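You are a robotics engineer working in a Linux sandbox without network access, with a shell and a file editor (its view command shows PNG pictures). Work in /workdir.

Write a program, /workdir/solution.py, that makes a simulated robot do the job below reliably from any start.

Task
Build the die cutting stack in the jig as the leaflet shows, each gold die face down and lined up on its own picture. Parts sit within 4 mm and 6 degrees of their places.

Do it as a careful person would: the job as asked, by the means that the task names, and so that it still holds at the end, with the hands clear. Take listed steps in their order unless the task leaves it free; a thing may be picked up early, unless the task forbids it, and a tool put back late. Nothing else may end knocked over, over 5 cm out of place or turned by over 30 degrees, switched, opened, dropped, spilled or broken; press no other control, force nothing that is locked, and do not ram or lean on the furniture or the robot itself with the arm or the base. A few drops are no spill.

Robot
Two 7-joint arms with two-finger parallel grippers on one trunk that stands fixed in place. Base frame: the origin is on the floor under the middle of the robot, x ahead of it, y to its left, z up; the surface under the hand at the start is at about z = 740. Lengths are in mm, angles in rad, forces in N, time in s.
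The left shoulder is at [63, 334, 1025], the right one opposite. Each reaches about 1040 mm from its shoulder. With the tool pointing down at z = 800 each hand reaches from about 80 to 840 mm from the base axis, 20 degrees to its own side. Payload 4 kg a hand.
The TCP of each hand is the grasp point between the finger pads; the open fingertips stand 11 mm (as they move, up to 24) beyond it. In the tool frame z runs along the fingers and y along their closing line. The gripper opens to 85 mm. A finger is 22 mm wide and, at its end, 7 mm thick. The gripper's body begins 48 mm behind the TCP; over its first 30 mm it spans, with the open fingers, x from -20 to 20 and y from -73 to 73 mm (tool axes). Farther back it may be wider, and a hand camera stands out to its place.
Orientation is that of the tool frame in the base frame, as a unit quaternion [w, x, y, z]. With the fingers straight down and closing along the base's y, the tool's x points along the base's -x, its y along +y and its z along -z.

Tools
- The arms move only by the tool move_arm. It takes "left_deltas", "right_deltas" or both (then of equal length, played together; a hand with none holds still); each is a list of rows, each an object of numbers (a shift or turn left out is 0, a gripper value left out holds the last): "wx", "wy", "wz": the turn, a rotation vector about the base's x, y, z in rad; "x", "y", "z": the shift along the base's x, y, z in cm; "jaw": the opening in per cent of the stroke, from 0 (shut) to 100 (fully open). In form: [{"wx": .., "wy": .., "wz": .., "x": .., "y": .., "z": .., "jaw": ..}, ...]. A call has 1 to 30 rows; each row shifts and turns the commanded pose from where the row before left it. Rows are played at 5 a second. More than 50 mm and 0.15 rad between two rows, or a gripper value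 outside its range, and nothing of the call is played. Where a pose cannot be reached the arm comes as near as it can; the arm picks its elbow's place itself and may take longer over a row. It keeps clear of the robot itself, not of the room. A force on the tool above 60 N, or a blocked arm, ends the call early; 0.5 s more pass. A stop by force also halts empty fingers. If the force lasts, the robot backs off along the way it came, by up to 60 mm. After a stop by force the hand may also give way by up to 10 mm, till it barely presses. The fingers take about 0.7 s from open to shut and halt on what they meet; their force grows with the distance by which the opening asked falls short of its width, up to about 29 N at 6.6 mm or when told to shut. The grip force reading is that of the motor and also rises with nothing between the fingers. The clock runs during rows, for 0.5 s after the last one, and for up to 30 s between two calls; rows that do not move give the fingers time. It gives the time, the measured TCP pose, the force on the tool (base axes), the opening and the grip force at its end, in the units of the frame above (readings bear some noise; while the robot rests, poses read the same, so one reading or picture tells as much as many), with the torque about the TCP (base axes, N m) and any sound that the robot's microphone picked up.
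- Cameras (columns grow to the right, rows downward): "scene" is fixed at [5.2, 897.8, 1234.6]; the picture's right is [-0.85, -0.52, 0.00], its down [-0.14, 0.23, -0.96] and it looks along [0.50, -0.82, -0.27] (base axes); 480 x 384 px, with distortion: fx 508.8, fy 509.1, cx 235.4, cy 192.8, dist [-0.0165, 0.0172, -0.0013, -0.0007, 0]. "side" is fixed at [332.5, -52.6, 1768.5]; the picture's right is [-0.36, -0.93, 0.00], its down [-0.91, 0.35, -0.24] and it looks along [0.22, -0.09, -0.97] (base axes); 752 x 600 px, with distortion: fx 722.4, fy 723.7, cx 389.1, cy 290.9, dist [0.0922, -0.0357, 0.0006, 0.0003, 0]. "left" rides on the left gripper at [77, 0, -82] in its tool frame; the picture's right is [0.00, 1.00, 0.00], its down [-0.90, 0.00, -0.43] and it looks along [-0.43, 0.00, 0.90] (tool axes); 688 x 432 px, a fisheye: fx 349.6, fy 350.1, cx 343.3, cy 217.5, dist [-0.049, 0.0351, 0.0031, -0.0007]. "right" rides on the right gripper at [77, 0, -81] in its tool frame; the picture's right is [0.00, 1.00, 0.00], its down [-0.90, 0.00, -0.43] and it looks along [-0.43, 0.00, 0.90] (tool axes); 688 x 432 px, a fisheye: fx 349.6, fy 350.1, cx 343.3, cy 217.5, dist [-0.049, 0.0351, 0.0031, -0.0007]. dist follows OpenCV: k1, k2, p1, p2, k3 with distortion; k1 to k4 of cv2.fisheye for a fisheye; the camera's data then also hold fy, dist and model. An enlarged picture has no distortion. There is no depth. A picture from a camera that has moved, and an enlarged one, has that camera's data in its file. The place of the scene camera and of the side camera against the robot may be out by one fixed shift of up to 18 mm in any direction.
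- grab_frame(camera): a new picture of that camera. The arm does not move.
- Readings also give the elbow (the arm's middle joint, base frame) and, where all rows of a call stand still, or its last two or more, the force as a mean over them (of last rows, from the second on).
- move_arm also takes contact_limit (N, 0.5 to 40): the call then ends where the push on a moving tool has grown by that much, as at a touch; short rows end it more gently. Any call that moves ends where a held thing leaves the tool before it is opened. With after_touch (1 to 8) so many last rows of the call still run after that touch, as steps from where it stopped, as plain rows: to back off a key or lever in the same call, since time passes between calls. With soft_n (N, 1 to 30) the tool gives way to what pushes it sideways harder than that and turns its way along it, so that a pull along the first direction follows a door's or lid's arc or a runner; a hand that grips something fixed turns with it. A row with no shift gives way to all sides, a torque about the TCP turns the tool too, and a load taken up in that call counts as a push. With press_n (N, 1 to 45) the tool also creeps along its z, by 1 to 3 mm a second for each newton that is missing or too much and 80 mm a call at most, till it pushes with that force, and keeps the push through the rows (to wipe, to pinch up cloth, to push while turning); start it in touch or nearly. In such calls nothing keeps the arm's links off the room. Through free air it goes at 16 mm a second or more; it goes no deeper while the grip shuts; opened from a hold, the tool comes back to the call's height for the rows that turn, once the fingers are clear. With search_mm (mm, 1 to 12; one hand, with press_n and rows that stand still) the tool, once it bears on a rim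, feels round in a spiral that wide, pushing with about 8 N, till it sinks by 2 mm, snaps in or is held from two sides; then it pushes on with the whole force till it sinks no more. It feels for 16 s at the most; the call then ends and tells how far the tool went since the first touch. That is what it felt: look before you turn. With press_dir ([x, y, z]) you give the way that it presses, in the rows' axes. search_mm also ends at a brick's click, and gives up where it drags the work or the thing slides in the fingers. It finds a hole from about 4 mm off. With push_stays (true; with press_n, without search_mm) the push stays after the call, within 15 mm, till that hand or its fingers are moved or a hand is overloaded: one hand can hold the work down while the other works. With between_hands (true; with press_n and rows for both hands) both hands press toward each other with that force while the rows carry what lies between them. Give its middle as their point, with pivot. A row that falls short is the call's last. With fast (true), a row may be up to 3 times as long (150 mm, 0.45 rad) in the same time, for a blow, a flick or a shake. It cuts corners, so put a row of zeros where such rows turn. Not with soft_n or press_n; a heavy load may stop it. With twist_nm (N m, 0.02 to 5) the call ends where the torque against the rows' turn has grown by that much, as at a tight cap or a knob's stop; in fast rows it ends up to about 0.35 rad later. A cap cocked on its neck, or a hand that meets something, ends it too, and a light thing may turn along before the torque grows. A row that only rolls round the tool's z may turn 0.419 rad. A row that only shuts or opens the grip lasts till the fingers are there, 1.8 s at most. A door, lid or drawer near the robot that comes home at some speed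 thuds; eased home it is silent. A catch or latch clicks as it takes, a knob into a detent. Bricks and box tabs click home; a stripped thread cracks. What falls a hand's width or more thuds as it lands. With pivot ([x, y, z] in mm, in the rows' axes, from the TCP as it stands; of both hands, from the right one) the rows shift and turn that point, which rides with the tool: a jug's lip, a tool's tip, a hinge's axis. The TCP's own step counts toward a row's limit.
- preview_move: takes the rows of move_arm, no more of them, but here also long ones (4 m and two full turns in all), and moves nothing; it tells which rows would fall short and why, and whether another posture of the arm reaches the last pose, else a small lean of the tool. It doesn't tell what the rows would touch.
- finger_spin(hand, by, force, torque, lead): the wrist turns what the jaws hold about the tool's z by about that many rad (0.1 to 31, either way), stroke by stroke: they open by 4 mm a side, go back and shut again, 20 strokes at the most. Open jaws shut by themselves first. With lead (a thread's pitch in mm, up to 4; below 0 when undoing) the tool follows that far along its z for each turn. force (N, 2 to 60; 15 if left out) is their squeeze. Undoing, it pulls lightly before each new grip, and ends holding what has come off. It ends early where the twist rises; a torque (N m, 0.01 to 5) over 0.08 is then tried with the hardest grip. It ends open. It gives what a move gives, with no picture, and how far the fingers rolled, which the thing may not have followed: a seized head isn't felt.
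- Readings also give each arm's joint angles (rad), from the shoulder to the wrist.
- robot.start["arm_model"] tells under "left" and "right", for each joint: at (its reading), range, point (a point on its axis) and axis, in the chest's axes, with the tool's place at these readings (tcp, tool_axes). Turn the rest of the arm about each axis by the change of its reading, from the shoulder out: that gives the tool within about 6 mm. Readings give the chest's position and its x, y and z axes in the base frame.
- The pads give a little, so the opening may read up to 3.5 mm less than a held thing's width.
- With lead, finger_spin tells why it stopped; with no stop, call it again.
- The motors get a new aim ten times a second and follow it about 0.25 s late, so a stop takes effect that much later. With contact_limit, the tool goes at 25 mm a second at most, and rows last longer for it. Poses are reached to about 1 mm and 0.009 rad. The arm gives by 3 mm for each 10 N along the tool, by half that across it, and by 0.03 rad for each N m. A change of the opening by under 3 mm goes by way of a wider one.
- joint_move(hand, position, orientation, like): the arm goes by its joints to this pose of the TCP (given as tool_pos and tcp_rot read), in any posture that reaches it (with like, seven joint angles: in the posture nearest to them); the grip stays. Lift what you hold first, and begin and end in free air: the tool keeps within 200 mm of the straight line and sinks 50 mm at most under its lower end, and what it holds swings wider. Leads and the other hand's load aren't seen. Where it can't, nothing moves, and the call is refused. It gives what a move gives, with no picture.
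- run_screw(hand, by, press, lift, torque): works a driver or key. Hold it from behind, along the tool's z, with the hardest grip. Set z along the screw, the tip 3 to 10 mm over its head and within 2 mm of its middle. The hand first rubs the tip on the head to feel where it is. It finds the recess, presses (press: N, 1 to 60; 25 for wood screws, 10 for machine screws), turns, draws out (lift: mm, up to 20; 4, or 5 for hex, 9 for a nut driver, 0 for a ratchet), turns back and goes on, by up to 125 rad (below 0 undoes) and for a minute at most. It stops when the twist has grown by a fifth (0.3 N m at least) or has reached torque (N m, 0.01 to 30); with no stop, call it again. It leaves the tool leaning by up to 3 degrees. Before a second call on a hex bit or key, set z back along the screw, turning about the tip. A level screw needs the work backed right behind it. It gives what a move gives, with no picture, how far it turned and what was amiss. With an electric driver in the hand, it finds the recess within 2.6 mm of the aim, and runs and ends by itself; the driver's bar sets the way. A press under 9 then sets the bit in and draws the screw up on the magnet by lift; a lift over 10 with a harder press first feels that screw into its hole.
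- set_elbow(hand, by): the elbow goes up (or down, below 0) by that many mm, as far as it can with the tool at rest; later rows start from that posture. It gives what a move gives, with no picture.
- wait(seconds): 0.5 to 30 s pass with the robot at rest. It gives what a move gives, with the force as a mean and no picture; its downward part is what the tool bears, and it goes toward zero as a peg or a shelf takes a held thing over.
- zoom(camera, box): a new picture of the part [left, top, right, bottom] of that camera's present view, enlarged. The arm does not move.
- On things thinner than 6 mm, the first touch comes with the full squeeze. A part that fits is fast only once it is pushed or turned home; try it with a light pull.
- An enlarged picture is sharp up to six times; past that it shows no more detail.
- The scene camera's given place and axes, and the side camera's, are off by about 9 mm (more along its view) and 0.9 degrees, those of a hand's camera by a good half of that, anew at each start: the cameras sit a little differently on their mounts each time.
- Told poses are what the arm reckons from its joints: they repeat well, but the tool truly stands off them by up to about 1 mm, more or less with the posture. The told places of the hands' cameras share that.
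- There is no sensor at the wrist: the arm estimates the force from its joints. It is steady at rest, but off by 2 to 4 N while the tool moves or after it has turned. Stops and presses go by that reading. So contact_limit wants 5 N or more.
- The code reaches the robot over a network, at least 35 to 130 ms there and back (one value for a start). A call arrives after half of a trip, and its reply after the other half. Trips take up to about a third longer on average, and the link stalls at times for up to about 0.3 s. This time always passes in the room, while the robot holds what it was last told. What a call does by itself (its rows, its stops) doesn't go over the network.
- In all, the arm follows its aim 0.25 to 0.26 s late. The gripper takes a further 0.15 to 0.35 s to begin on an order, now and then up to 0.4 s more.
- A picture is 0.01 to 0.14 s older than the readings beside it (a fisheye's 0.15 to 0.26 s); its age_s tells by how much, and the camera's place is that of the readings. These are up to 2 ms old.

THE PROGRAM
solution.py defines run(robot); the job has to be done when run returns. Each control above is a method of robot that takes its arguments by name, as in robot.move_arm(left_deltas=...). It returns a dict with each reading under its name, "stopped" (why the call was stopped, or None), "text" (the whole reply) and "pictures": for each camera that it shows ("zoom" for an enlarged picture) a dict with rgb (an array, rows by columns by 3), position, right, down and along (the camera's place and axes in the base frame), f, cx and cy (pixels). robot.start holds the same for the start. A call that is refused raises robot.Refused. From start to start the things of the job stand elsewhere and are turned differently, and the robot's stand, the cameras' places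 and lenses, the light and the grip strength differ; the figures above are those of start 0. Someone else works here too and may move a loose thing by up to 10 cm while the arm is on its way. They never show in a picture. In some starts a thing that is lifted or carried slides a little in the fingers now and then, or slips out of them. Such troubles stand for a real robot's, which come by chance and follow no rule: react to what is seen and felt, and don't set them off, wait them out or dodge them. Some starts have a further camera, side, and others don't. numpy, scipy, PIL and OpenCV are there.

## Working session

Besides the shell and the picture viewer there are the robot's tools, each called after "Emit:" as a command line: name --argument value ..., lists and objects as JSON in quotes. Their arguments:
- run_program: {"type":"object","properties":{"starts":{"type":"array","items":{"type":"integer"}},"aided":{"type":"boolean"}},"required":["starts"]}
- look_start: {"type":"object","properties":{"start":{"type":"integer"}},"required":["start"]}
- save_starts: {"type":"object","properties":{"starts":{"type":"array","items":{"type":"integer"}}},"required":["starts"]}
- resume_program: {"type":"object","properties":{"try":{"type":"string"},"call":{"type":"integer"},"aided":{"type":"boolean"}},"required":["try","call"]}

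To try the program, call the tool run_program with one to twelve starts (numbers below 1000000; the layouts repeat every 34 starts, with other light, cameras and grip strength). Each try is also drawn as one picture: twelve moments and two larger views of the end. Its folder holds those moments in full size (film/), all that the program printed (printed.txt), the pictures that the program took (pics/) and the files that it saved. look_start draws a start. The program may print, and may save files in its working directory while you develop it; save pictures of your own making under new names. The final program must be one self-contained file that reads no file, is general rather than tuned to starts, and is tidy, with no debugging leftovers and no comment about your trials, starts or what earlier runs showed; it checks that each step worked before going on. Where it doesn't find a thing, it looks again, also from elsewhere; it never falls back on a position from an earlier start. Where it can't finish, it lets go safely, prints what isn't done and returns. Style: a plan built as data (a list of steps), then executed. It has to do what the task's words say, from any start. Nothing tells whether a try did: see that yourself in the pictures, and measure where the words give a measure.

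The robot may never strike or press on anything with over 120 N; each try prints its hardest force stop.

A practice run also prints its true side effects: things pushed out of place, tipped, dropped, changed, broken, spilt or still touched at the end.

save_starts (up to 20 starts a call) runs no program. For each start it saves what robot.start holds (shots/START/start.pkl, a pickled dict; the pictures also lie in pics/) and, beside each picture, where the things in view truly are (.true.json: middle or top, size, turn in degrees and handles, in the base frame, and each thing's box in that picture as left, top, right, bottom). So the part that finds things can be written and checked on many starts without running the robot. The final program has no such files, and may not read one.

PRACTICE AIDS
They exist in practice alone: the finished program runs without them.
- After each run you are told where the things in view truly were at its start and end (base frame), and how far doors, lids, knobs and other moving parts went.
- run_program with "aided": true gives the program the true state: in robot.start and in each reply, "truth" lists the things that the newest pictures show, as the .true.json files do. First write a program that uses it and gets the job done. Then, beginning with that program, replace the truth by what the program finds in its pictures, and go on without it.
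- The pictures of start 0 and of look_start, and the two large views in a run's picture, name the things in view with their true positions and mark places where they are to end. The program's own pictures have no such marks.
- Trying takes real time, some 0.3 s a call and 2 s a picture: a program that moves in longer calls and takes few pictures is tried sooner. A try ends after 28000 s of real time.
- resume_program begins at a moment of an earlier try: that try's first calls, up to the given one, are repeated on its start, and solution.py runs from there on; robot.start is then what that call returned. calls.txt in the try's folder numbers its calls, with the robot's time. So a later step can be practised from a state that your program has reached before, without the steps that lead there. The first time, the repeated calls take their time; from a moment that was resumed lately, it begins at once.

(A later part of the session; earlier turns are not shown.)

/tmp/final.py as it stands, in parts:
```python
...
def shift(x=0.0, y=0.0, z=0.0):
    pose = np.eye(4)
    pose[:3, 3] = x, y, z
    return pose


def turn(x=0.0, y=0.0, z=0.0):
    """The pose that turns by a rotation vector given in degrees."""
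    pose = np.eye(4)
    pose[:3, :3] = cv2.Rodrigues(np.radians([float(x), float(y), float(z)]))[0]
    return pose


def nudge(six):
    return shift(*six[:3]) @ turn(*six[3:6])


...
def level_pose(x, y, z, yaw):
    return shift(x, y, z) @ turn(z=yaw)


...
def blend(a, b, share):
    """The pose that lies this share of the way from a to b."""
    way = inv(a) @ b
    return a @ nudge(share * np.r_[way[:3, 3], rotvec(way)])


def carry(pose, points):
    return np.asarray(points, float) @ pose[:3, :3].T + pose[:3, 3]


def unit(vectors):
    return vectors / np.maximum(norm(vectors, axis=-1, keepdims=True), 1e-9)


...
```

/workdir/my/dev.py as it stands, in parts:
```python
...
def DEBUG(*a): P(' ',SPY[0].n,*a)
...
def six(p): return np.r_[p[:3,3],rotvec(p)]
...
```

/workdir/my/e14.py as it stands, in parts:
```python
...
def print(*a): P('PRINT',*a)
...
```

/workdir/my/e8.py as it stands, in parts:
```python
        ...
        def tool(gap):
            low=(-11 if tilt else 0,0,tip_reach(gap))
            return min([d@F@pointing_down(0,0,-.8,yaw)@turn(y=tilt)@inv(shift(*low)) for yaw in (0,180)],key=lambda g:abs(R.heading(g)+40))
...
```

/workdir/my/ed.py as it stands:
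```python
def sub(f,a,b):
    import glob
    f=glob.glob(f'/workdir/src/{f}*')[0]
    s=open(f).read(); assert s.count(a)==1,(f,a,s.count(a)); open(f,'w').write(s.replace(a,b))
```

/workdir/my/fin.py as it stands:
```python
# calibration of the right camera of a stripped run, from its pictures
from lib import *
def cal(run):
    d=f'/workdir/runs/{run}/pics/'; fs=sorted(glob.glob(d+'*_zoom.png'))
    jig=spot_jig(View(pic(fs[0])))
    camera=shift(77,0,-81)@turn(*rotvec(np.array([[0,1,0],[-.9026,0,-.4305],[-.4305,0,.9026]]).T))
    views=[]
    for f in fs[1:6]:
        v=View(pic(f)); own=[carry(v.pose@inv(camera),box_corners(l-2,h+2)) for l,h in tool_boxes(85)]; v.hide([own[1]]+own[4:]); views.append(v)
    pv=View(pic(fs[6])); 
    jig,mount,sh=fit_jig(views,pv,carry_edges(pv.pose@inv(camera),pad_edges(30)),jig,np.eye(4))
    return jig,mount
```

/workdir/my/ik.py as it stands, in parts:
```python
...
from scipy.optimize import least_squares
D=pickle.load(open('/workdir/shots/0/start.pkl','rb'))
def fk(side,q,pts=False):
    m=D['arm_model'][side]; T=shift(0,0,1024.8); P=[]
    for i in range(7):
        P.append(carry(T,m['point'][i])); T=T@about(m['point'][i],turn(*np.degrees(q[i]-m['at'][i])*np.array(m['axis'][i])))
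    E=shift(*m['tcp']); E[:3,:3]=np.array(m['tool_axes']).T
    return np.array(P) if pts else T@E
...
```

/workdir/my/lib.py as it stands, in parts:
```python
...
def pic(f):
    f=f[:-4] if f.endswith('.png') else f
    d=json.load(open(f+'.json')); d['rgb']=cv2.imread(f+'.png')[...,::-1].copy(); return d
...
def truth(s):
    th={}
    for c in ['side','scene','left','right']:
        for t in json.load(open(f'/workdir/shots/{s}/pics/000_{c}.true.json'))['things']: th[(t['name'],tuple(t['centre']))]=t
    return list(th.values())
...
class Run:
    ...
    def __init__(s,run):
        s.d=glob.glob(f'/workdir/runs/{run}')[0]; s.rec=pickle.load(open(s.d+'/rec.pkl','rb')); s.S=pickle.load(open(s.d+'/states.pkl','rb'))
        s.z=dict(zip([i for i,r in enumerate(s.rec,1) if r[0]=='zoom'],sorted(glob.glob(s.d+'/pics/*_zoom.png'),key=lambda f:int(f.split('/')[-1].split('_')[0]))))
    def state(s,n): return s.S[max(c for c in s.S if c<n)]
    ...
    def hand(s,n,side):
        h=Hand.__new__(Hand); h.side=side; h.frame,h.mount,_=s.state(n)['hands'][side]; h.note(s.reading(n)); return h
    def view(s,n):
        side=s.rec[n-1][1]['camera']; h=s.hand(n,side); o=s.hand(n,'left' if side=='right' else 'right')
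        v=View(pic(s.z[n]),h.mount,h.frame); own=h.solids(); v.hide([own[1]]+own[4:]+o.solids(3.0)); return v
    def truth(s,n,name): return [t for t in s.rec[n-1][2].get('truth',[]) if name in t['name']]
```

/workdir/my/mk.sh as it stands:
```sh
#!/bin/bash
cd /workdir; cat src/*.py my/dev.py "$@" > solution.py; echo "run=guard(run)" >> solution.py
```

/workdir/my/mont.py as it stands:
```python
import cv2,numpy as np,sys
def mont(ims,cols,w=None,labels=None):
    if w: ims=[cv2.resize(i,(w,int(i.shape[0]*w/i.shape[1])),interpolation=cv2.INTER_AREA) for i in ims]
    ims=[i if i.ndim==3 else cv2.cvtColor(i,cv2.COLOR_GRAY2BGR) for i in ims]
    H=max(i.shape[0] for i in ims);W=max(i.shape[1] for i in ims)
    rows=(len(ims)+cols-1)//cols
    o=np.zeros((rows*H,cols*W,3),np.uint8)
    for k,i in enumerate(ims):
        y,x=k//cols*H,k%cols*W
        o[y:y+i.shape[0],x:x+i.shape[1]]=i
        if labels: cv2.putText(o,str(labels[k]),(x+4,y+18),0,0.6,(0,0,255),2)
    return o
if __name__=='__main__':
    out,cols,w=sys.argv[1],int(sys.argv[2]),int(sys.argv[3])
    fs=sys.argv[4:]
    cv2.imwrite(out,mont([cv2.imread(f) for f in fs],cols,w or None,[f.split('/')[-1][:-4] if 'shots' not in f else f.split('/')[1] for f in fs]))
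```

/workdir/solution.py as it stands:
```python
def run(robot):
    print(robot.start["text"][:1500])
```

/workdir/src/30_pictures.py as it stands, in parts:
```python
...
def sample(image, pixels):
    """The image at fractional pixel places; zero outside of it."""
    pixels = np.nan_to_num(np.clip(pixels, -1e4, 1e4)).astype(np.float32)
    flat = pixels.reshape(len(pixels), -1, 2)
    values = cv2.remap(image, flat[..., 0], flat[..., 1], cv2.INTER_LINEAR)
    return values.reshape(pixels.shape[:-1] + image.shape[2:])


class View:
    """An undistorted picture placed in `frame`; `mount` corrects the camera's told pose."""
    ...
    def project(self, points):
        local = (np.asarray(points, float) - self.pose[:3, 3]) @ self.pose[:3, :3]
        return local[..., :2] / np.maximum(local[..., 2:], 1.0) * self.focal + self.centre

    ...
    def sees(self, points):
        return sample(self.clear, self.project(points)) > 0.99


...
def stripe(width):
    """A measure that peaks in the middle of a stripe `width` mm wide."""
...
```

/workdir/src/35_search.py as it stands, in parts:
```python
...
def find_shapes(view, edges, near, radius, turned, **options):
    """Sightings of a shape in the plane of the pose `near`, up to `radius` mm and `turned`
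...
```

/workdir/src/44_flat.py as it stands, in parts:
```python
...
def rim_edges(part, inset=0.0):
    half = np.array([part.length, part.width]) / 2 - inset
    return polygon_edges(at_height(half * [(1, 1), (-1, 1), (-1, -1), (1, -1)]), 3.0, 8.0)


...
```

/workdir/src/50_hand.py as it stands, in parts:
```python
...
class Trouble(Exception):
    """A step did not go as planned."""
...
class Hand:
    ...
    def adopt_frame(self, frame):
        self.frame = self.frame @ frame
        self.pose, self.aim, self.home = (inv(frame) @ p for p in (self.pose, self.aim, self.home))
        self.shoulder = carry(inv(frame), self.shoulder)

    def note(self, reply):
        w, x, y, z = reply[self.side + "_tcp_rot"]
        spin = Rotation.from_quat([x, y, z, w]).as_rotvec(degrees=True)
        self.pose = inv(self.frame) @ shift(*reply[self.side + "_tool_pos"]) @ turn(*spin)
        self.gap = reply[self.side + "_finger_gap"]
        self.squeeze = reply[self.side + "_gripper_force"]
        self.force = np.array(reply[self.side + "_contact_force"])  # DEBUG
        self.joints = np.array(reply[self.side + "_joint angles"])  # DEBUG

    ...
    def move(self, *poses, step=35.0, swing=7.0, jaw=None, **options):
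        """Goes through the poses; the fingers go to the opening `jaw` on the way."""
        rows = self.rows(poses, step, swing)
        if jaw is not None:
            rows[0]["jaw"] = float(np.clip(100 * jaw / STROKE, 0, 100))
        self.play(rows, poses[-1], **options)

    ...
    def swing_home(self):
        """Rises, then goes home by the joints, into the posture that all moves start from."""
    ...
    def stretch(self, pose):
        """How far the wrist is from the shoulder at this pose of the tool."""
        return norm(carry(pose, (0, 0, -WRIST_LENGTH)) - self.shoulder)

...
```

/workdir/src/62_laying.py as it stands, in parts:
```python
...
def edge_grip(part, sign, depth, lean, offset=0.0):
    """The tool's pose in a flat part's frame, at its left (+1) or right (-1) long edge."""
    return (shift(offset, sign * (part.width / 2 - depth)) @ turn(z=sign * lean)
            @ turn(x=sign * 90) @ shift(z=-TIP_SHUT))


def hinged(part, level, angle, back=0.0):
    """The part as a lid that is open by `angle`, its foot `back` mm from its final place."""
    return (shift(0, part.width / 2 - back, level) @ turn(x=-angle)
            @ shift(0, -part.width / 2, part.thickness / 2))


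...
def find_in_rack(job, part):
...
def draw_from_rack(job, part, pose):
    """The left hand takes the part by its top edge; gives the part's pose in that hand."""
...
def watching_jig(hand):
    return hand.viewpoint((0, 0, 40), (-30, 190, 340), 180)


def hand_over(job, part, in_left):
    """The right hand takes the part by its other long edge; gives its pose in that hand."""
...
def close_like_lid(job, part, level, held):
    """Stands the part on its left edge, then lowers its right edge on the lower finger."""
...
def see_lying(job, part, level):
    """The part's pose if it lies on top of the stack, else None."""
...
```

View /workdir/my/m.png

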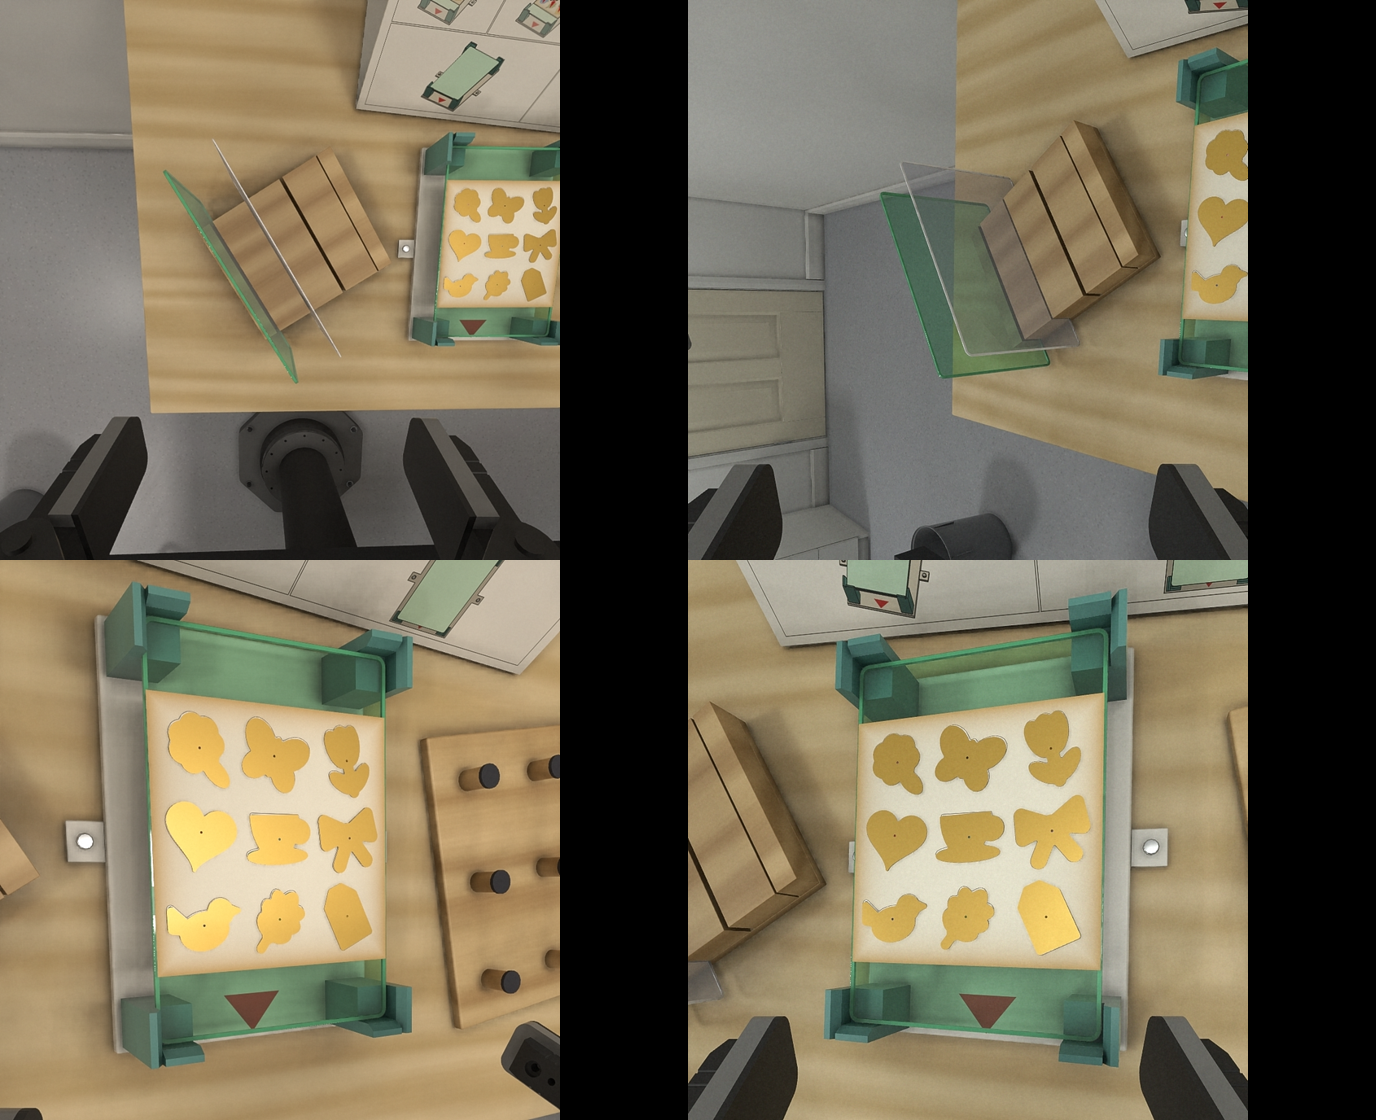

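```bash
cd /workdir && cat > my/t.py <<'E'
from lib import *
np.set_printoptions(precision=1)
for d in sorted(glob.glob('runs/03[456]_*')+glob.glob('runs/043_*')):
    rec=pickle.load(open(d+'/rec.pkl','rb')); S=pickle.load(open(d+'/states.pkl','rb'))
    s=d[5:].replace('_start',':')+f' L{int(d.split("start")[1])%34}'
    for side in('left','right'):
        J=np.array([r[2][side+'_joint angles'] for r in rec[5:] if 'time_s' in r[2]])
        s+=f' | j3 {J[:,2].min():.1f} {J[:,2].max():.1f} j5 {J[:,4].min():.1f} {J[:,4].max():.1f} j6 {J[:,5].min():.1f} {J[:,5].max():.2f} j7 {J[:,6].min():.1f} {J[:,6].max():.1f}'
    print(s)
st=pickle.load(open('shots/0/start.pkl','rb')); am=st['arm_model']['left']; print(am.keys() if isinstance(am,dict) else type(am)); print(str(am)[:900])
E
python3 my/t.py
```

```text
034:100 L32 | j3 -1.7 0.0 j5 -0.8 0.7 j6 0.2 1.78 j7 -1.0 2.1 | j3 -0.5 1.1 j5 -1.6 0.4 j6 0.8 1.86 j7 -1.4 2.3
034:101 L33 | j3 -1.4 -0.0 j5 -1.2 0.5 j6 0.5 1.68 j7 -0.4 2.2 | j3 -0.6 1.1 j5 -1.8 0.4 j6 0.6 1.81 j7 -1.8 2.3
034:102 L0 | j3 -1.5 0.0 j5 -1.1 0.6 j6 0.2 1.63 j7 -0.6 2.1 | j3 -0.4 1.2 j5 -1.6 0.4 j6 0.3 1.88 j7 -1.4 2.4
034:103 L1 | j3 -1.6 0.1 j5 -0.6 0.6 j6 -0.2 1.72 j7 -1.1 2.1 | j3 -0.5 1.0 j5 -1.6 0.4 j6 0.9 1.81 j7 -1.6 2.4
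034:104 L2 | j3 -1.6 -0.0 j5 -0.5 0.7 j6 -0.3 1.75 j7 -1.0 2.0 | j3 -0.4 1.1 j5 -1.5 0.4 j6 0.3 1.89 j7 -1.3 2.4
034:105 L3 | j3 -1.5 0.1 j5 -1.0 0.5 j6 0.2 1.63 j7 -0.7 2.1 | j3 -0.5 1.1 j5 -1.6 0.4 j6 0.8 1.84 j7 -1.5 2.4
034:106 L4 | j3 -1.7 -0.0 j5 -0.4 0.6 j6 -0.4 1.57 j7 -0.5 2.0 | j3 -0.5 1.0 j5 -1.4 0.4 j6 0.8 1.78 j7 -1.5 2.5
034:107 L5 | j3 -1.5 0.2 j5 -1.7 0.6 j6 0.1 1.57 j7 -0.6 2.0 | j3 -0.5 0.9 j5 -1.5 0.4 j6 0.9 1.78 j7 -1.6 2.5
034:108 L6 | j3 -1.5 -0.0 j5 -1.2 0.5 j6 0.3 1.70 j7 -0.9 2.1 | j3 -0.5 1.1 j5 -1.7 0.4 j6 0.8 1.86 j7 -1.5 2.3
034:109 L7 | j3 -1.6 0.1 j5 -0.1 0.7 j6 -0.3 1.74 j7 -1.0 2.0 | j3 -0.5 1.1 j5 -1.5 0.4 j6 0.9 1.86 j7 -1.4 2.5
034:110 L8 | j3 -1.1 0.1 j5 -1.3 0.5 j6 0.7 1.62 j7 -0.6 2.3 | j3 -0.7 1.0 j5 -1.8 0.4 j6 0.5 1.74 j7 -1.1 2.3
034:111 L9 | j3 -1.3 -0.0 j5 -1.3 0.5 j6 0.5 1.67 j7 -0.3 2.2 | j3 -0.6 1.0 j5 -1.8 0.5 j6 0.7 1.83 j7 -1.2 2.2
035:33 L33 | j3 -1.3 -0.0 j5 -1.2 0.5 j6 0.5 1.68 j7 -0.4 2.2 | j3 -0.5 1.2 j5 -1.8 0.4 j6 0.6 1.85 j7 -1.8 2.3
035:4 L4 | j3 -1.7 -0.0 j5 -0.4 0.6 j6 -0.4 1.57 j7 -0.5 2.0 | j3 -0.5 1.0 j5 -1.4 0.4 j6 0.8 1.80 j7 -1.5 2.5
035:5 L5 | j3 -1.5 0.1 j5 -0.8 0.6 j6 0.1 1.57 j7 -0.6 2.0 | j3 -0.5 1.1 j5 -1.5 0.4 j6 0.5 1.85 j7 -1.4 2.5
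035:54 L20 | j3 -1.5 -0.0 j5 -1.2 0.6 j6 0.3 1.73 j7 -0.5 2.1 | j3 -0.5 1.1 j5 -1.7 0.4 j6 0.4 1.86 j7 -1.6 2.3
035:56 L22 | j3 -1.7 -0.0 j5 -1.1 0.7 j6 0.3 1.78 j7 -0.6 2.1 | j3 -0.7 1.3 j5 -1.7 0.4 j6 0.3 1.88 j7 -1.0 2.2
035:62 L28 | j3 -1.3 -0.0 j5 -1.3 0.5 j6 0.5 1.70 j7 -0.3 2.1 | j3 -0.7 1.0 j5 -1.8 0.4 j6 0.6 1.84 j7 -1.6 2.2
036:212 L8 | j3 -1.1 0.1 j5 -1.3 0.5 j6 0.7 1.62 j7 -0.6 2.3 | j3 -0.6 1.0 j5 -1.8 0.5 j6 0.7 1.80 j7 -1.1 2.3
036:213 L9 | j3 -1.3 0.0 j5 -1.3 0.5 j6 0.5 1.68 j7 -0.2 2.2 | j3 -0.5 1.0 j5 -1.9 0.4 j6 0.7 1.84 j7 -1.2 2.2
036:214 L10 | j3 -1.4 -0.0 j5 -1.3 0.6 j6 0.4 1.72 j7 -0.4 2.1 | j3 -0.5 1.2 j5 -1.7 0.4 j6 0.4 1.86 j7 -1.1 2.3
036:215 L11 | j3 -1.1 -0.0 j5 -1.3 0.5 j6 0.7 1.67 j7 -0.4 2.2 | j3 -0.5 1.2 j5 -1.8 0.4 j6 0.5 1.78 j7 -1.2 2.2
036:216 L12 | j3 -1.5 0.1 j5 -1.0 0.6 j6 0.1 1.57 j7 -0.5 2.1 | j3 -0.5 1.0 j5 -1.5 0.4 j6 0.9 1.87 j7 -1.4 2.5
036:217 L13 | j3 -1.7 0.0 j5 -0.6 0.7 j6 -0.3 1.77 j7 -1.1 2.1 | j3 -0.5 1.1 j5 -1.5 0.4 j6 0.9 1.85 j7 -1.4 2.5
036:218 L14 | j3 -1.5 -0.0 j5 -0.6 0.6 j6 0.1 1.67 j7 -0.7 1.9 | j3 -0.6 1.1 j5 -1.5 0.4 j6 0.2 1.94 j7 -1.3 2.4
036:219 L15 | j3 -1.6 0.1 j5 -1.2 0.6 j6 -0.0 1.74 j7 -1.1 2.2 | j3 -0.5 1.1 j5 -1.7 0.4 j6 0.5 1.82 j7 -1.7 2.3
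036:220 L16 | j3 -1.4 -0.0 j5 -1.2 0.5 j6 0.3 1.65 j7 -0.4 2.1 | j3 -0.5 1.0 j5 -1.7 0.4 j6 0.9 1.84 j7 -1.7 2.3
036:221 L17 | j3 -1.6 0.0 j5 -0.6 0.6 j6 0.1 1.67 j7 -1.3 2.1 | j3 -0.5 1.0 j5 -1.5 0.4 j6 0.4 1.82 j7 -1.4 2.5
036:222 L18 | j3 -1.4 0.1 j5 -1.7 0.6 j6 0.2 1.66 j7 -0.6 1.9 | j3 -0.6 1.2 j5 -1.5 0.4 j6 0.6 1.92 j7 -1.2 2.4
036:223 L19 | j3 -1.5 0.0 j5 -1.1 0.6 j6 0.2 1.58 j7 -0.5 2.1 | j3 -0.5 0.9 j5 -1.6 0.4 j6 0.9 1.82 j7 -1.0 2.4
043:309 L3 | j3 -0.8 0.2 j5 -1.6 0.6 j6 0.8 1.58 j7 -0.6 2.1 | j3 -0.5 1.0 j5 -1.5 0.4 j6 0.4 1.90 j7 -1.5 2.4
043:314 L8 | j3 -1.2 0.0 j5 -1.3 0.5 j6 0.6 1.61 j7 -0.6 2.2 | j3 -0.6 1.0 j5 -1.8 0.4 j6 0.8 1.81 j7 -1.1 2.3
043:315 L9 | j3 -1.1 -0.0 j5 -1.3 0.5 j6 0.7 1.69 j7 -0.2 2.2 | j3 -0.6 0.9 j5 -1.7 0.5 j6 0.2 1.68 j7 -1.2 2.2
043:316 L10 | j3 -1.4 -0.0 j5 -1.3 0.5 j6 0.3 1.70 j7 -0.4 2.1 | j3 -0.5 1.0 j5 -1.7 0.4 j6 0.8 1.85 j7 -1.1 2.3
043:317 L11 | j3 -1.2 -0.0 j5 -1.3 0.5 j6 0.6 1.68 j7 -0.4 2.2 | j3 -0.5 1.0 j5 -1.8 0.4 j6 0.7 1.83 j7 -1.2 2.2
043:318 L12 | j3 -1.5 0.0 j5 -0.9 0.6 j6 0.1 1.57 j7 -0.8 2.1 | j3 -0.5 1.1 j5 -1.5 0.4 j6 0.9 1.92 j7 -1.4 2.5
043:319 L13 | j3 -1.7 -0.0 j5 -0.5 0.8 j6 -0.3 1.79 j7 -1.1 2.1 | j3 -0.5 1.1 j5 -1.5 0.4 j6 0.9 1.87 j7 -1.4 2.5
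043:320 L14 | j3 -1.5 0.1 j5 -0.6 0.6 j6 0.1 1.67 j7 -0.8 1.9 | j3 -0.6 1.2 j5 -1.5 0.4 j6 0.7 1.86 j7 -1.3 2.4
043:321 L15 | j3 -1.5 0.0 j5 -1.2 0.6 j6 0.3 1.69 j7 -1.0 2.1 | j3 -0.5 1.0 j5 -1.7 0.5 j6 0.7 1.84 j7 -1.7 2.3
043:322 L16 | j3 -1.5 0.0 j5 -1.2 0.5 j6 0.3 1.63 j7 -0.4 2.1 | j3 -0.5 1.1 j5 -1.7 0.5 j6 0.5 1.84 j7 -1.7 2.3
043:323 L17 | j3 -1.6 0.4 j5 -1.8 0.6 j6 0.1 1.59 j7 -1.3 2.1 | j3 -0.5 1.0 j5 -1.5 0.4 j6 0.3 1.84 j7 -1.4 2.5
043:324 L18 | j3 -1.5 0.1 j5 -1.7 0.6 j6 0.1 1.66 j7 -0.6 2.0 | j3 -0.6 1.2 j5 -1.5 0.4 j6 0.6 1.95 j7 -1.2 2.4
dict_keys(['at', 'range', 'point', 'axis', 'slides', 'tcp', 'tool_axes'])
{'at': [0.64054, 0.29095, -0.12846, 1.52228, 0.0377, 1.33064, 2.36928], 'range': [[-3.05433, 3.05433], [-2.19911, 2.19911], [-3.05433, 3.05433], [0.03491, 2.53073], [-3.05433, 3.05433], [-2.04204, 2.04204], [-3.05433, 3.05433]], 'point': [[60.0, 330.0, -128.4], [63.2, 334.3, 0.0], [115.4, 303.3, 201.5], [159.4, 262.7, 403.3], [300.0, 116.8, 354.0], [373.6, 44.8, 328.8], [373.4, 44.7, 161.3]], 'axis': [[0.0, 0.0, -1.0], [0.5976, 0.8018, 0.0], [0.2301, -0.1715, 0.9579], [0.691, 0.7219, -0.0368], [0.6956, -0.6779, -0.2378], [0.6979, 0.7162, -0.0001], [0.0, -0.0001, -1.0]], 'slides': [False, False, False, False, False, False, False], 'tcp': [373.4, 44.7, 19.3], 'tool_axes': [[-1.0, 0.0003, 0.0], [0.0003, 1.0, -0.0001], [0.0, -0.0001, -1.0]]}
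```

```bash
cd /workdir && cat > my/t.py <<'E'
from lib import *
np.set_printoptions(precision=2)
for d in ['043_start319','034_start106','043_start324','043_start314']:
    d='runs/'+d
    rec=pickle.load(open(d+'/rec.pkl','rb')); print(d)
    for l in open(d+'/log.txt'):
        m=re.match(r'\s+(\d+) gripped right',l)
        if m:
            n=int(m[1]); r=rec[n-1][2]; w,x,y,z=r['left_tcp_rot']; M=Rotation.from_quat([x,y,z,w]).as_matrix()
            print(n,np.round(r['left_tool_pos']),M[:,2],np.array(r['left_joint angles']),np.round(r['left_elbow']),'R',np.array(r['right_joint angles'])[4:],'then',np.array(rec[n+1][2]['left_joint angles'])[4:])
E
python3 my/t.py
```

```text
runs/043_start319
50 [ 546.  -53. 1011.] [ 0.17 -0.98 -0.01] [-0.54  1.59 -1.51  1.86 -0.55  0.08  0.58] [ 415.  556. 1023.] R [-1.39  1.52  1.18] then [-0.1   0.8  -0.51]
87 [ 542.  -53. 1010.] [ 0.34 -0.94  0.01] [-0.53  1.6  -1.49  2.04  0.28 -0.3  -0.24] [ 418.  551. 1020.] R [-1.46  1.66  1.18] then [ 0.2   0.81 -0.72]
283 [ 547.  -53. 1010.] [ 0.17 -0.99  0.01] [-0.54  1.66 -1.57  1.85  0.27  0.08 -0.18] [414. 555. 992.] R [-1.48  1.72  1.2 ] then [ 0.32  0.82 -0.8 ]
319 [ 546.  -52. 1010.] [ 0.17 -0.99  0.01] [-0.54  1.67 -1.57  1.86  0.35  0.09 -0.26] [413. 556. 992.] R [-1.48  1.73  1.2 ] then [ 0.39  0.83 -0.84]
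runs/034_start106
50 [ 541.  -97. 1009.] [ 0.34 -0.94 -0.01] [-0.4   1.78 -1.69  2.   -0.37 -0.4   0.53] [436. 501. 943.] R [-1.28  1.54  1.1 ] then [-0.2   0.9  -0.49]
87 [ 540.  -97. 1010.] [ 0.34 -0.94  0.01] [-0.4   1.77 -1.66  2.   -0.25 -0.39  0.42] [436. 503. 948.] R [-1.33  1.63  1.13] then [-0.13  0.9  -0.53]
276 [ 541.  -96. 1009.] [ 0.34 -0.94 -0.  ] [-0.41  1.75 -1.66  2.   -0.27 -0.38  0.42] [437. 505. 957.] R [-1.36  1.69  1.14] then [-0.13  0.9  -0.53]
308 [ 542.  -97. 1011.] [ 0.35 -0.94 -0.01] [-0.39  1.77 -1.69  2.   -0.33 -0.41  0.48] [437. 501. 949.] R [-1.36  1.69  1.13] then [-0.18  0.92 -0.5 ]
runs/043_start324
50 [ 546.  -53. 1011.] [ 0.18 -0.98 -0.  ] [-0.54  1.55 -1.47  1.87 -0.92  0.12  0.94] [ 415.  556. 1038.] R [-1.38  1.49  1.15] then [-0.24  0.7  -0.49]
87 [ 547.  -55. 1010.] [ 0.18 -0.98  0.01] [-0.53  1.56 -1.46  1.86 -1.06  0.14  1.09] [ 417.  554. 1034.] R [-1.47  1.7   1.19] then [-0.27  0.69 -0.47]
281 [ 546.  -54. 1011.] [ 0.18 -0.98  0.  ] [-0.44  1.21 -1.05  1.87 -1.57  0.59  1.37] [ 411.  505. 1178.] R [-1.48  1.76  1.21] then [-0.33  0.71 -0.42]
313 [ 546.  -53. 1011.] [ 0.17 -0.99 -0.01] [-0.27  1.   -0.69  1.87 -1.69  0.93  1.31] [ 398.  431. 1254.] R [-1.48  1.69  1.21] then [-0.4   0.71 -0.36]
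runs/043_start314
50 [ 548.   98. 1012.] [ 0.18 -0.98  0.  ] [-0.63  1.02 -0.72  1.88 -1.31  1.03  1.11] [ 344.  546. 1248.] R [-1.66  1.22  1.29] then [-0.4   0.94 -0.05]
87 [ 547.   96. 1012.] [ 0.18 -0.98  0.01] [-0.76  1.17 -0.99  1.87 -1.13  0.8   1.  ] [ 334.  601. 1193.] R [-1.72  1.38  1.26] then [-0.29  0.92 -0.12]
296 [ 546.   97. 1011.] [ 0.17 -0.98  0.01] [-0.81  1.25 -1.1   1.87 -1.    0.69  0.92] [ 329.  623. 1163.] R [-1.82  1.67  1.21] then [-0.23  0.91 -0.17]
328 [ 547.   97. 1009.] [ 0.18 -0.98  0.01] [-0.83  1.32 -1.17  1.87 -0.9   0.62  0.86] [ 327.  635. 1137.] R [-1.81  1.67  1.23] then [-0.2   0.9  -0.18]
```

```bash
cd /workdir && for r in 044_start333 043_start323; do sed -n 40,112p runs/$r/calls.txt | awk '{if(p && $4!="zoom") printf "%s:%.1f ", $1,$2-p; else if(p) printf "z "; p=$2}'; echo; echo; done; python3 -c "
import json
print(json.load(open('runs/044_start333/pics/297_zoom.json')).keys())"
```

```text
z z 43:2.7 44:2.2 45:1.8 46:4.8 z 48:3.0 49:1.9 50:2.6 51:1.8 52:3.2 53:3.6 z 55:3.2 56:2.6 57:2.8 58:4.8 59:2.0 60:1.3 61:2.2 z z 64:4.9 65:1.8 66:1.6 67:1.8 68:1.4 69:1.6 70:2.8 71:3.8 z z 74:4.7 z z 77:3.4 z z 80:2.4 81:2.2 82:1.8 83:4.8 z 85:3.2 86:1.8 87:2.8 88:1.9 89:4.9 90:3.8 z 92:3.3 93:2.4 94:2.8 95:4.6 96:2.0 97:4.0 98:2.6 z 100:2.9 101:1.6 102:1.8 103:1.2 104:1.2 105:1.4 106:1.6 107:1.8 z 109:4.2 z 111:3.3 z 

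z z 43:3.0 44:2.3 45:1.8 46:4.9 z 48:2.9 49:1.8 50:2.7 51:1.8 52:3.3 53:3.8 z 55:3.1 56:2.5 57:2.8 58:4.7 59:2.0 60:1.3 61:2.3 z z 64:5.3 65:1.8 66:1.7 67:1.8 68:1.5 69:1.8 70:2.8 71:3.9 z z 74:4.5 z z 77:3.4 z z 80:2.7 81:2.2 82:1.9 83:5.0 z 85:3.3 86:1.9 87:2.9 88:1.9 89:3.2 90:3.7 z 92:3.3 93:2.8 94:2.8 95:4.7 96:2.1 97:4.1 98:2.6 z 100:2.9 101:1.7 102:1.9 103:1.4 104:1.3 105:1.4 106:1.6 107:1.7 z 109:4.2 z 111:3.4 z 

dict_keys(['position', 'right', 'down', 'along', 'f', 'cx', 'cy', 'age_s'])
```

```bash
cd /workdir && cat > my/kin.py <<'E'
from lib import *
class FR:
    def __init__(s): s.start=pickle.load(open('shots/0/start.pkl','rb'))
LU,LF=420.8,314.3
def bend(h,pose):
    "least and greatest wrist bend over all elbow places"
    w=carry(pose,(0,0,-WRIST_LENGTH))-h.shoulder; d=norm(w)
    a=np.arccos(np.clip((d*d+LF*LF-LU*LU)/(2*d*LF),-1,1)); return np.arccos(unit(w)@pose[:3,2])-a
def layout(s):
    T=truth(s); J=pickle.load(open('my/jigs.pkl','rb'))[s]
    return T,J
E
cat > my/t.py <<'E'
from kin import *
rows=[]
for s in range(34):
    T,J=layout(s); J=np.array(J); c=J[:2,3] if J.ndim==2 else J[:2]
    jig=shift(583+50*round((c[0]-583)/50),-10+50*round((c[1]+10)/50),790)
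    job=Job(FR()); L,R=job.left,job.right; L.adopt_frame(jig); R.adopt_frame(jig)
    for t in T:
        part={'green':PLATE,'garde':SHEET,'milky':SHIM}.get(t['name'][:5])
        if not part: continue
        pose=inv(jig)@level_pose(*t['centre'],t['yaw']+90)@turn(x=90-RACK_LEAN)
        for depth,lean,off in DRAW_GRIPS:
            grip=edge_grip(part,1,depth,lean,off)
            if L.stretch(shift(z=175)@pose@grip)<EASY_STRETCH: break
        r=[s,lean,off,jig[1,3]]
        for dx,y,yaw in ((130,40,0),(130,40,-lean),(130,40,-lean-5),(130,80,-lean),(130,80,5-lean),(160,40,-lean)):
            P=level_pose(L.home[0,3]+dx,y,220,yaw); tool=P@grip; rt=P@edge_grip(part,-1,16,15)
            way=[shift(z=175)@pose@grip,tool,tool@shift(z=-70),watching_jig(L)]
            r+=[min(bend(L,blend(a,b,k)) for a,b in zip(way,way[1:]) for k in np.linspace(0,1,6)),L.stretch(tool),bend(R,rt),R.stretch(rt)]
        rows.append(r)
A=np.array(rows); print(np.unique(A[:,1:4],axis=0,return_counts=True))
print(A[:,4:].min(0).reshape(-1,4)); print(A[:,4:].max(0).reshape(-1,4))
E
python3 my/t.py
```

```text
(array([[  10.,    0., -210.],
       [  10.,    0., -160.],
       [  10.,    0., -110.],
       [  10.,    0.,  -60.],
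       [  10.,    0.,  -10.],
       [  20.,    0., -210.],
       [  20.,    0., -160.],
       [  20.,    0., -110.],
       [  30.,    0., -160.]]), array([ 3, 41, 29, 28, 20,  5,  6,  3,  1]))
[[ -0.7  340.96   0.12 401.27]
 [  0.33 494.55  -0.62 233.42]
 [  0.45 526.96  -0.92 203.5 ]
 [  0.38 494.26  -0.83 223.95]
 [  0.23 461.7   -0.56 253.72]
 [  0.39 524.52  -0.56 261.98]]
[[  0.4  449.57   0.71 457.3 ]
 [  0.72 518.54   0.41 390.22]
 [  0.85 550.91   0.24 356.08]
 [  0.81 512.66   0.27 371.39]
 [  0.66 479.9    0.43 405.58]
 [  0.79 547.64   0.43 416.27]]
```

```bash
cd /workdir; cat > my/t.py <<'E'
from fin import *
from collections import defaultdict
def greens(views,part,pose):
    rim=rim_edges(part,RIM_WIDTH/2)[:,:3]; rim=carry(pose,rim[abs(rim[:,0])>SHEET.length/2+5])
    cs=[sample(v.rgb,v.project(rim))[v.sees(rim)] for v in views]
    return [np.median((c[:,1]-c[:,0])/(c[:,1]+10)) for c in cs]
D=defaultdict(list)
for d in sorted(glob.glob('runs/03[456]_*')+glob.glob('runs/043_*')):
    R=Run(d[5:])
    for l in open(d+'/log.txt'):
        m=re.match(r'\s+(\d+) laid .*\[(.*)\] (\S+)',l)
        if not m or float(m[3])<.8: continue
        n=int(m[1]); st=PLAN[R.state(n)['step']]; part,level=st.arguments
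        pose=hinged(part,level,0)@nudge(np.array(m[2].split(),float))
        D[st.words].append(greens([R.view(n-1),R.view(n)],part,pose))
for k,v in D.items(): v=np.array(v); print(k,len(v),v.min(0),np.median(v,0),v.max(0))
jig,mount=cal('044_start333')
for k in (313,316,320,323,326,339,342,345,358,361,365,377,381):
    v=View(pic(f'runs/044_start333/pics/{k}_zoom.png'),mount,jig)
    s=find_shapes(v,rim_edges(SHIM,1.25),hinged(SHIM,SHIM_LEVEL,0),40,20,spread=(3,)*6,reaches=(7,5,4,3),strength=stripe(2.5))[0]
    print(round(s.share,2),np.array(greens([v],SHIM,s.pose)),end=' ')
E
python3 my/t.py
```

```text
seat the bottom plate 42 [0.21 0.14] [0.4 0.4] [0.44 0.45]
seat the shim 41 [-0.09 -0.05] [0.01 0.  ] [0.07 0.05]
seat the top plate 41 [0.34 0.34] [0.4 0.4] [0.44 0.46]
lay the top plate 3 [-0.   -0.03] [-0.   -0.02] [-0.   -0.02]
1.0 [0.42] 1.0 [0.36] 1.0 [0.42] 1.0 [0.36] 1.0 [0.41] 1.0 [0.42] 1.0 [0.35] 1.0 [0.42] 1.0 [0.42] 1.0 [0.35] 1.0 [0.42] 1.0 [0.42] 1.0 [0.36] 
```

```bash
cd /workdir && cat > my/t.py <<'E'
from ed import sub
sub('44','''def looks_right(views, part, pose):
    """Tells the sheet by its print, and the plates and the shim by the colour of their rim."""
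''','''def is_green(views, points, over_views):
    colours = [sample(view.rgb, view.project(points))[view.sees(points)] for view in views]
    tints = [np.median((c[:, 1] - c[:, 0]) / (c[:, 1] + 10)) for c in colours if len(c)]
    return over_views(tints or [0.0]) > 0.12


def looks_right(views, part, pose):
    """Tells a part in the rack: the sheet by its print, the others by their top edge's colour."""
''')
sub('44','''    rim = rim[rim[:, 2] > rim[:, 2].max() - 5]
    colours = [sample(view.rgb, view.project(rim))[view.sees(rim)] for view in views]
    green = min((np.median((c[:, 1] - c[:, 0]) / (c[:, 1] + 10)) for c in colours if len(c)),
                default=0.0)
    return green > 0.12 if part.green else green < 0.12
''','''    return is_green(views, rim[rim[:, 2] > rim[:, 2].max() - 5], np.min) == part.green
''')
sub('62','''    """The part's pose if it lies on top of the stack, else None."""
    home, edges = hinged(part, level, 0), rim_edges(part, RIM_WIDTH / 2)
''','''    """The part's pose if it lies on top of the stack, else None.

    The colour of the rim beyond the sheet tells whether a plate or the shim lies on top.
    """
    home, edges = hinged(part, level, 0), rim_edges(part, RIM_WIDTH / 2)
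    ends = edges[abs(edges[:, 0]) > SHEET.length / 2 + 5, :3]
''')
sub('62','''        DEBUG('laid', part.name, six(inv(home) @ pose), share, looks_right(views, part, pose))
        if share > 0.8 and looks_right(views, part, pose):
''','''        in_colour = part is SHEET or is_green(views, carry(pose, ends), np.mean) == part.green
        DEBUG('laid', part.name, six(inv(home) @ pose), share, in_colour)
        if share > 0.8 and in_colour:
''')
sub('62','''    if level in job.slots and see_lying(job, part, level) is not None:
        return
    pose = find_in_rack(job, part)
    if pose[1, 3] > job.slots.setdefault(level, pose)[1, 3] + 60:
        raise Trouble(f"the {part.name} is neither in the rack nor in the jig")
    in_left = draw_from_rack(job, part, pose)
    in_right = hand_over(job, part, in_left)
    close_like_lid(job, part, level, in_right)
''','''    pose = find_in_rack(job, part)
    if pose is not None and pose[1, 3] < job.slots.setdefault(level, pose)[1, 3] + 60:
        in_left = draw_from_rack(job, part, pose)
        in_right = hand_over(job, part, in_left)
        close_like_lid(job, part, level, in_right)
    elif see_lying(job, part, level) is None:
        raise Trouble(f"the {part.name} is neither in the rack nor in the jig")
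''')
sub('62','''    raise Trouble(f"no {part.name} was found in the rack")
''','''    return None
''')
sub('62','''    """The right hand takes the part by its other long edge; gives its pose in that hand."""
    left, right = job.left, job.right
    left.move(shift(left.home[0, 3] + 130, 40, 220) @ inv(in_left), step=25, swing=5)
''','''    """The right hand takes the part by its other long edge; gives its pose in that hand.

    The left hand points straight across, so that its wrist stays bent and cannot flip over.
    """
    left, right = job.left, job.right
    left.move(shift(left.home[0, 3] + 200, 100, 220) @ turn(x=90), step=25, swing=5)
''')
sub('62','''    left.move(left.aim @ shift(z=-70), watching_jig(left), jaw=STROKE)
''','')
sub('62','''    hand.move(hand.way_down[0], shift(0, -3, 24) @ hand.way_down[1], step=20, swing=4)
''','''    job.left.move(job.left.aim @ shift(z=-70), watching_jig(job.left), jaw=STROKE)
    hand.move(hand.way_down[0], shift(0, -3, 24) @ hand.way_down[1], step=20, swing=4)
''')
sub('62','''            job.left.move(job.left.home)
''','''            job.left.swing_home()
''')
sub('62','''    job.left.move(job.left.home)
''','''    job.left.swing_home()
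''')
E
python3 my/t.py; my/mk.sh; cat > my/t.py <<'E'
from kin import *
rows=[]
for s in range(34):
    T,J=layout(s); J=np.array(J); c=J[:2,3] if J.ndim==2 else J[:2]
    jig=shift(583+50*round((c[0]-583)/50),-10+50*round((c[1]+10)/50),790)
    job=Job(FR()); L,R=job.left,job.right; L.adopt_frame(jig); R.adopt_frame(jig); o=[]
    for t in T:
        part={'green':PLATE,'garde':SHEET,'milky':SHIM}.get(t['name'][:5])
        if not part: continue
        pose=inv(jig)@level_pose(*t['centre'],t['yaw']+90)@turn(x=90-RACK_LEAN)
        for depth,lean,off in DRAW_GRIPS:
            grip=edge_grip(part,1,depth,lean,off)
            if L.stretch(shift(z=175)@pose@grip)<EASY_STRETCH: break
        o.append((lean,int(carry(pose,rim_edges(part)[:,:3])[:,1].min())))
    if max(o)[0]>10 or min(x[1] for x in o)<165: print(s,jig[:2,3],o)
E
python3 my/t.py
```

```text
1 [ 733. -110.] [(10, 229), (20, 204), (10, 273), (10, 316)]
2 [ 633. -160.] [(10, 230), (20, 184), (10, 279), (10, 329)]
3 [ 683. -110.] [(10, 205), (10, 157), (10, 255), (10, 305)]
4 [ 733. -210.] [(20, 233), (20, 200), (20, 279), (20, 326)]
5 [ 683. -160.] [(10, 198), (10, 155), (10, 247), (10, 296)]
7 [ 683. -160.] [(20, 224), (20, 181), (10, 273), (10, 322)]
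12 [ 683. -160.] [(10, 194), (10, 161), (10, 240), (10, 287)]
13 [ 683. -160.] [(10, 179), (20, 136), (10, 228), (10, 278)]
14 [ 583. -160.] [(10, 203), (10, 162), (10, 252), (10, 301)]
16 [683. -60.] [(10, 172), (10, 132), (10, 221), (10, 270)]
22 [583. -60.] [(10, 202), (10, 154), (10, 252), (10, 302)]
23 [ 733. -210.] [(10, 251), (20, 203), (10, 301), (10, 351)]
24 [ 733. -110.] [(10, 186), (10, 165), (20, 227), (20, 269)]
26 [ 633. -160.] [(10, 163), (10, 138), (10, 206), (10, 249)]
27 [ 683. -160.] [(20, 173), (30, 151), (10, 216), (10, 258)]
30 [ 733. -160.] [(10, 231), (20, 183), (10, 281), (10, 331)]
32 [ 633. -110.] [(10, 200), (10, 160), (10, 248), (10, 297)]
33 [683. -10.] [(10, 191), (10, 143), (10, 241), (10, 291)]
```

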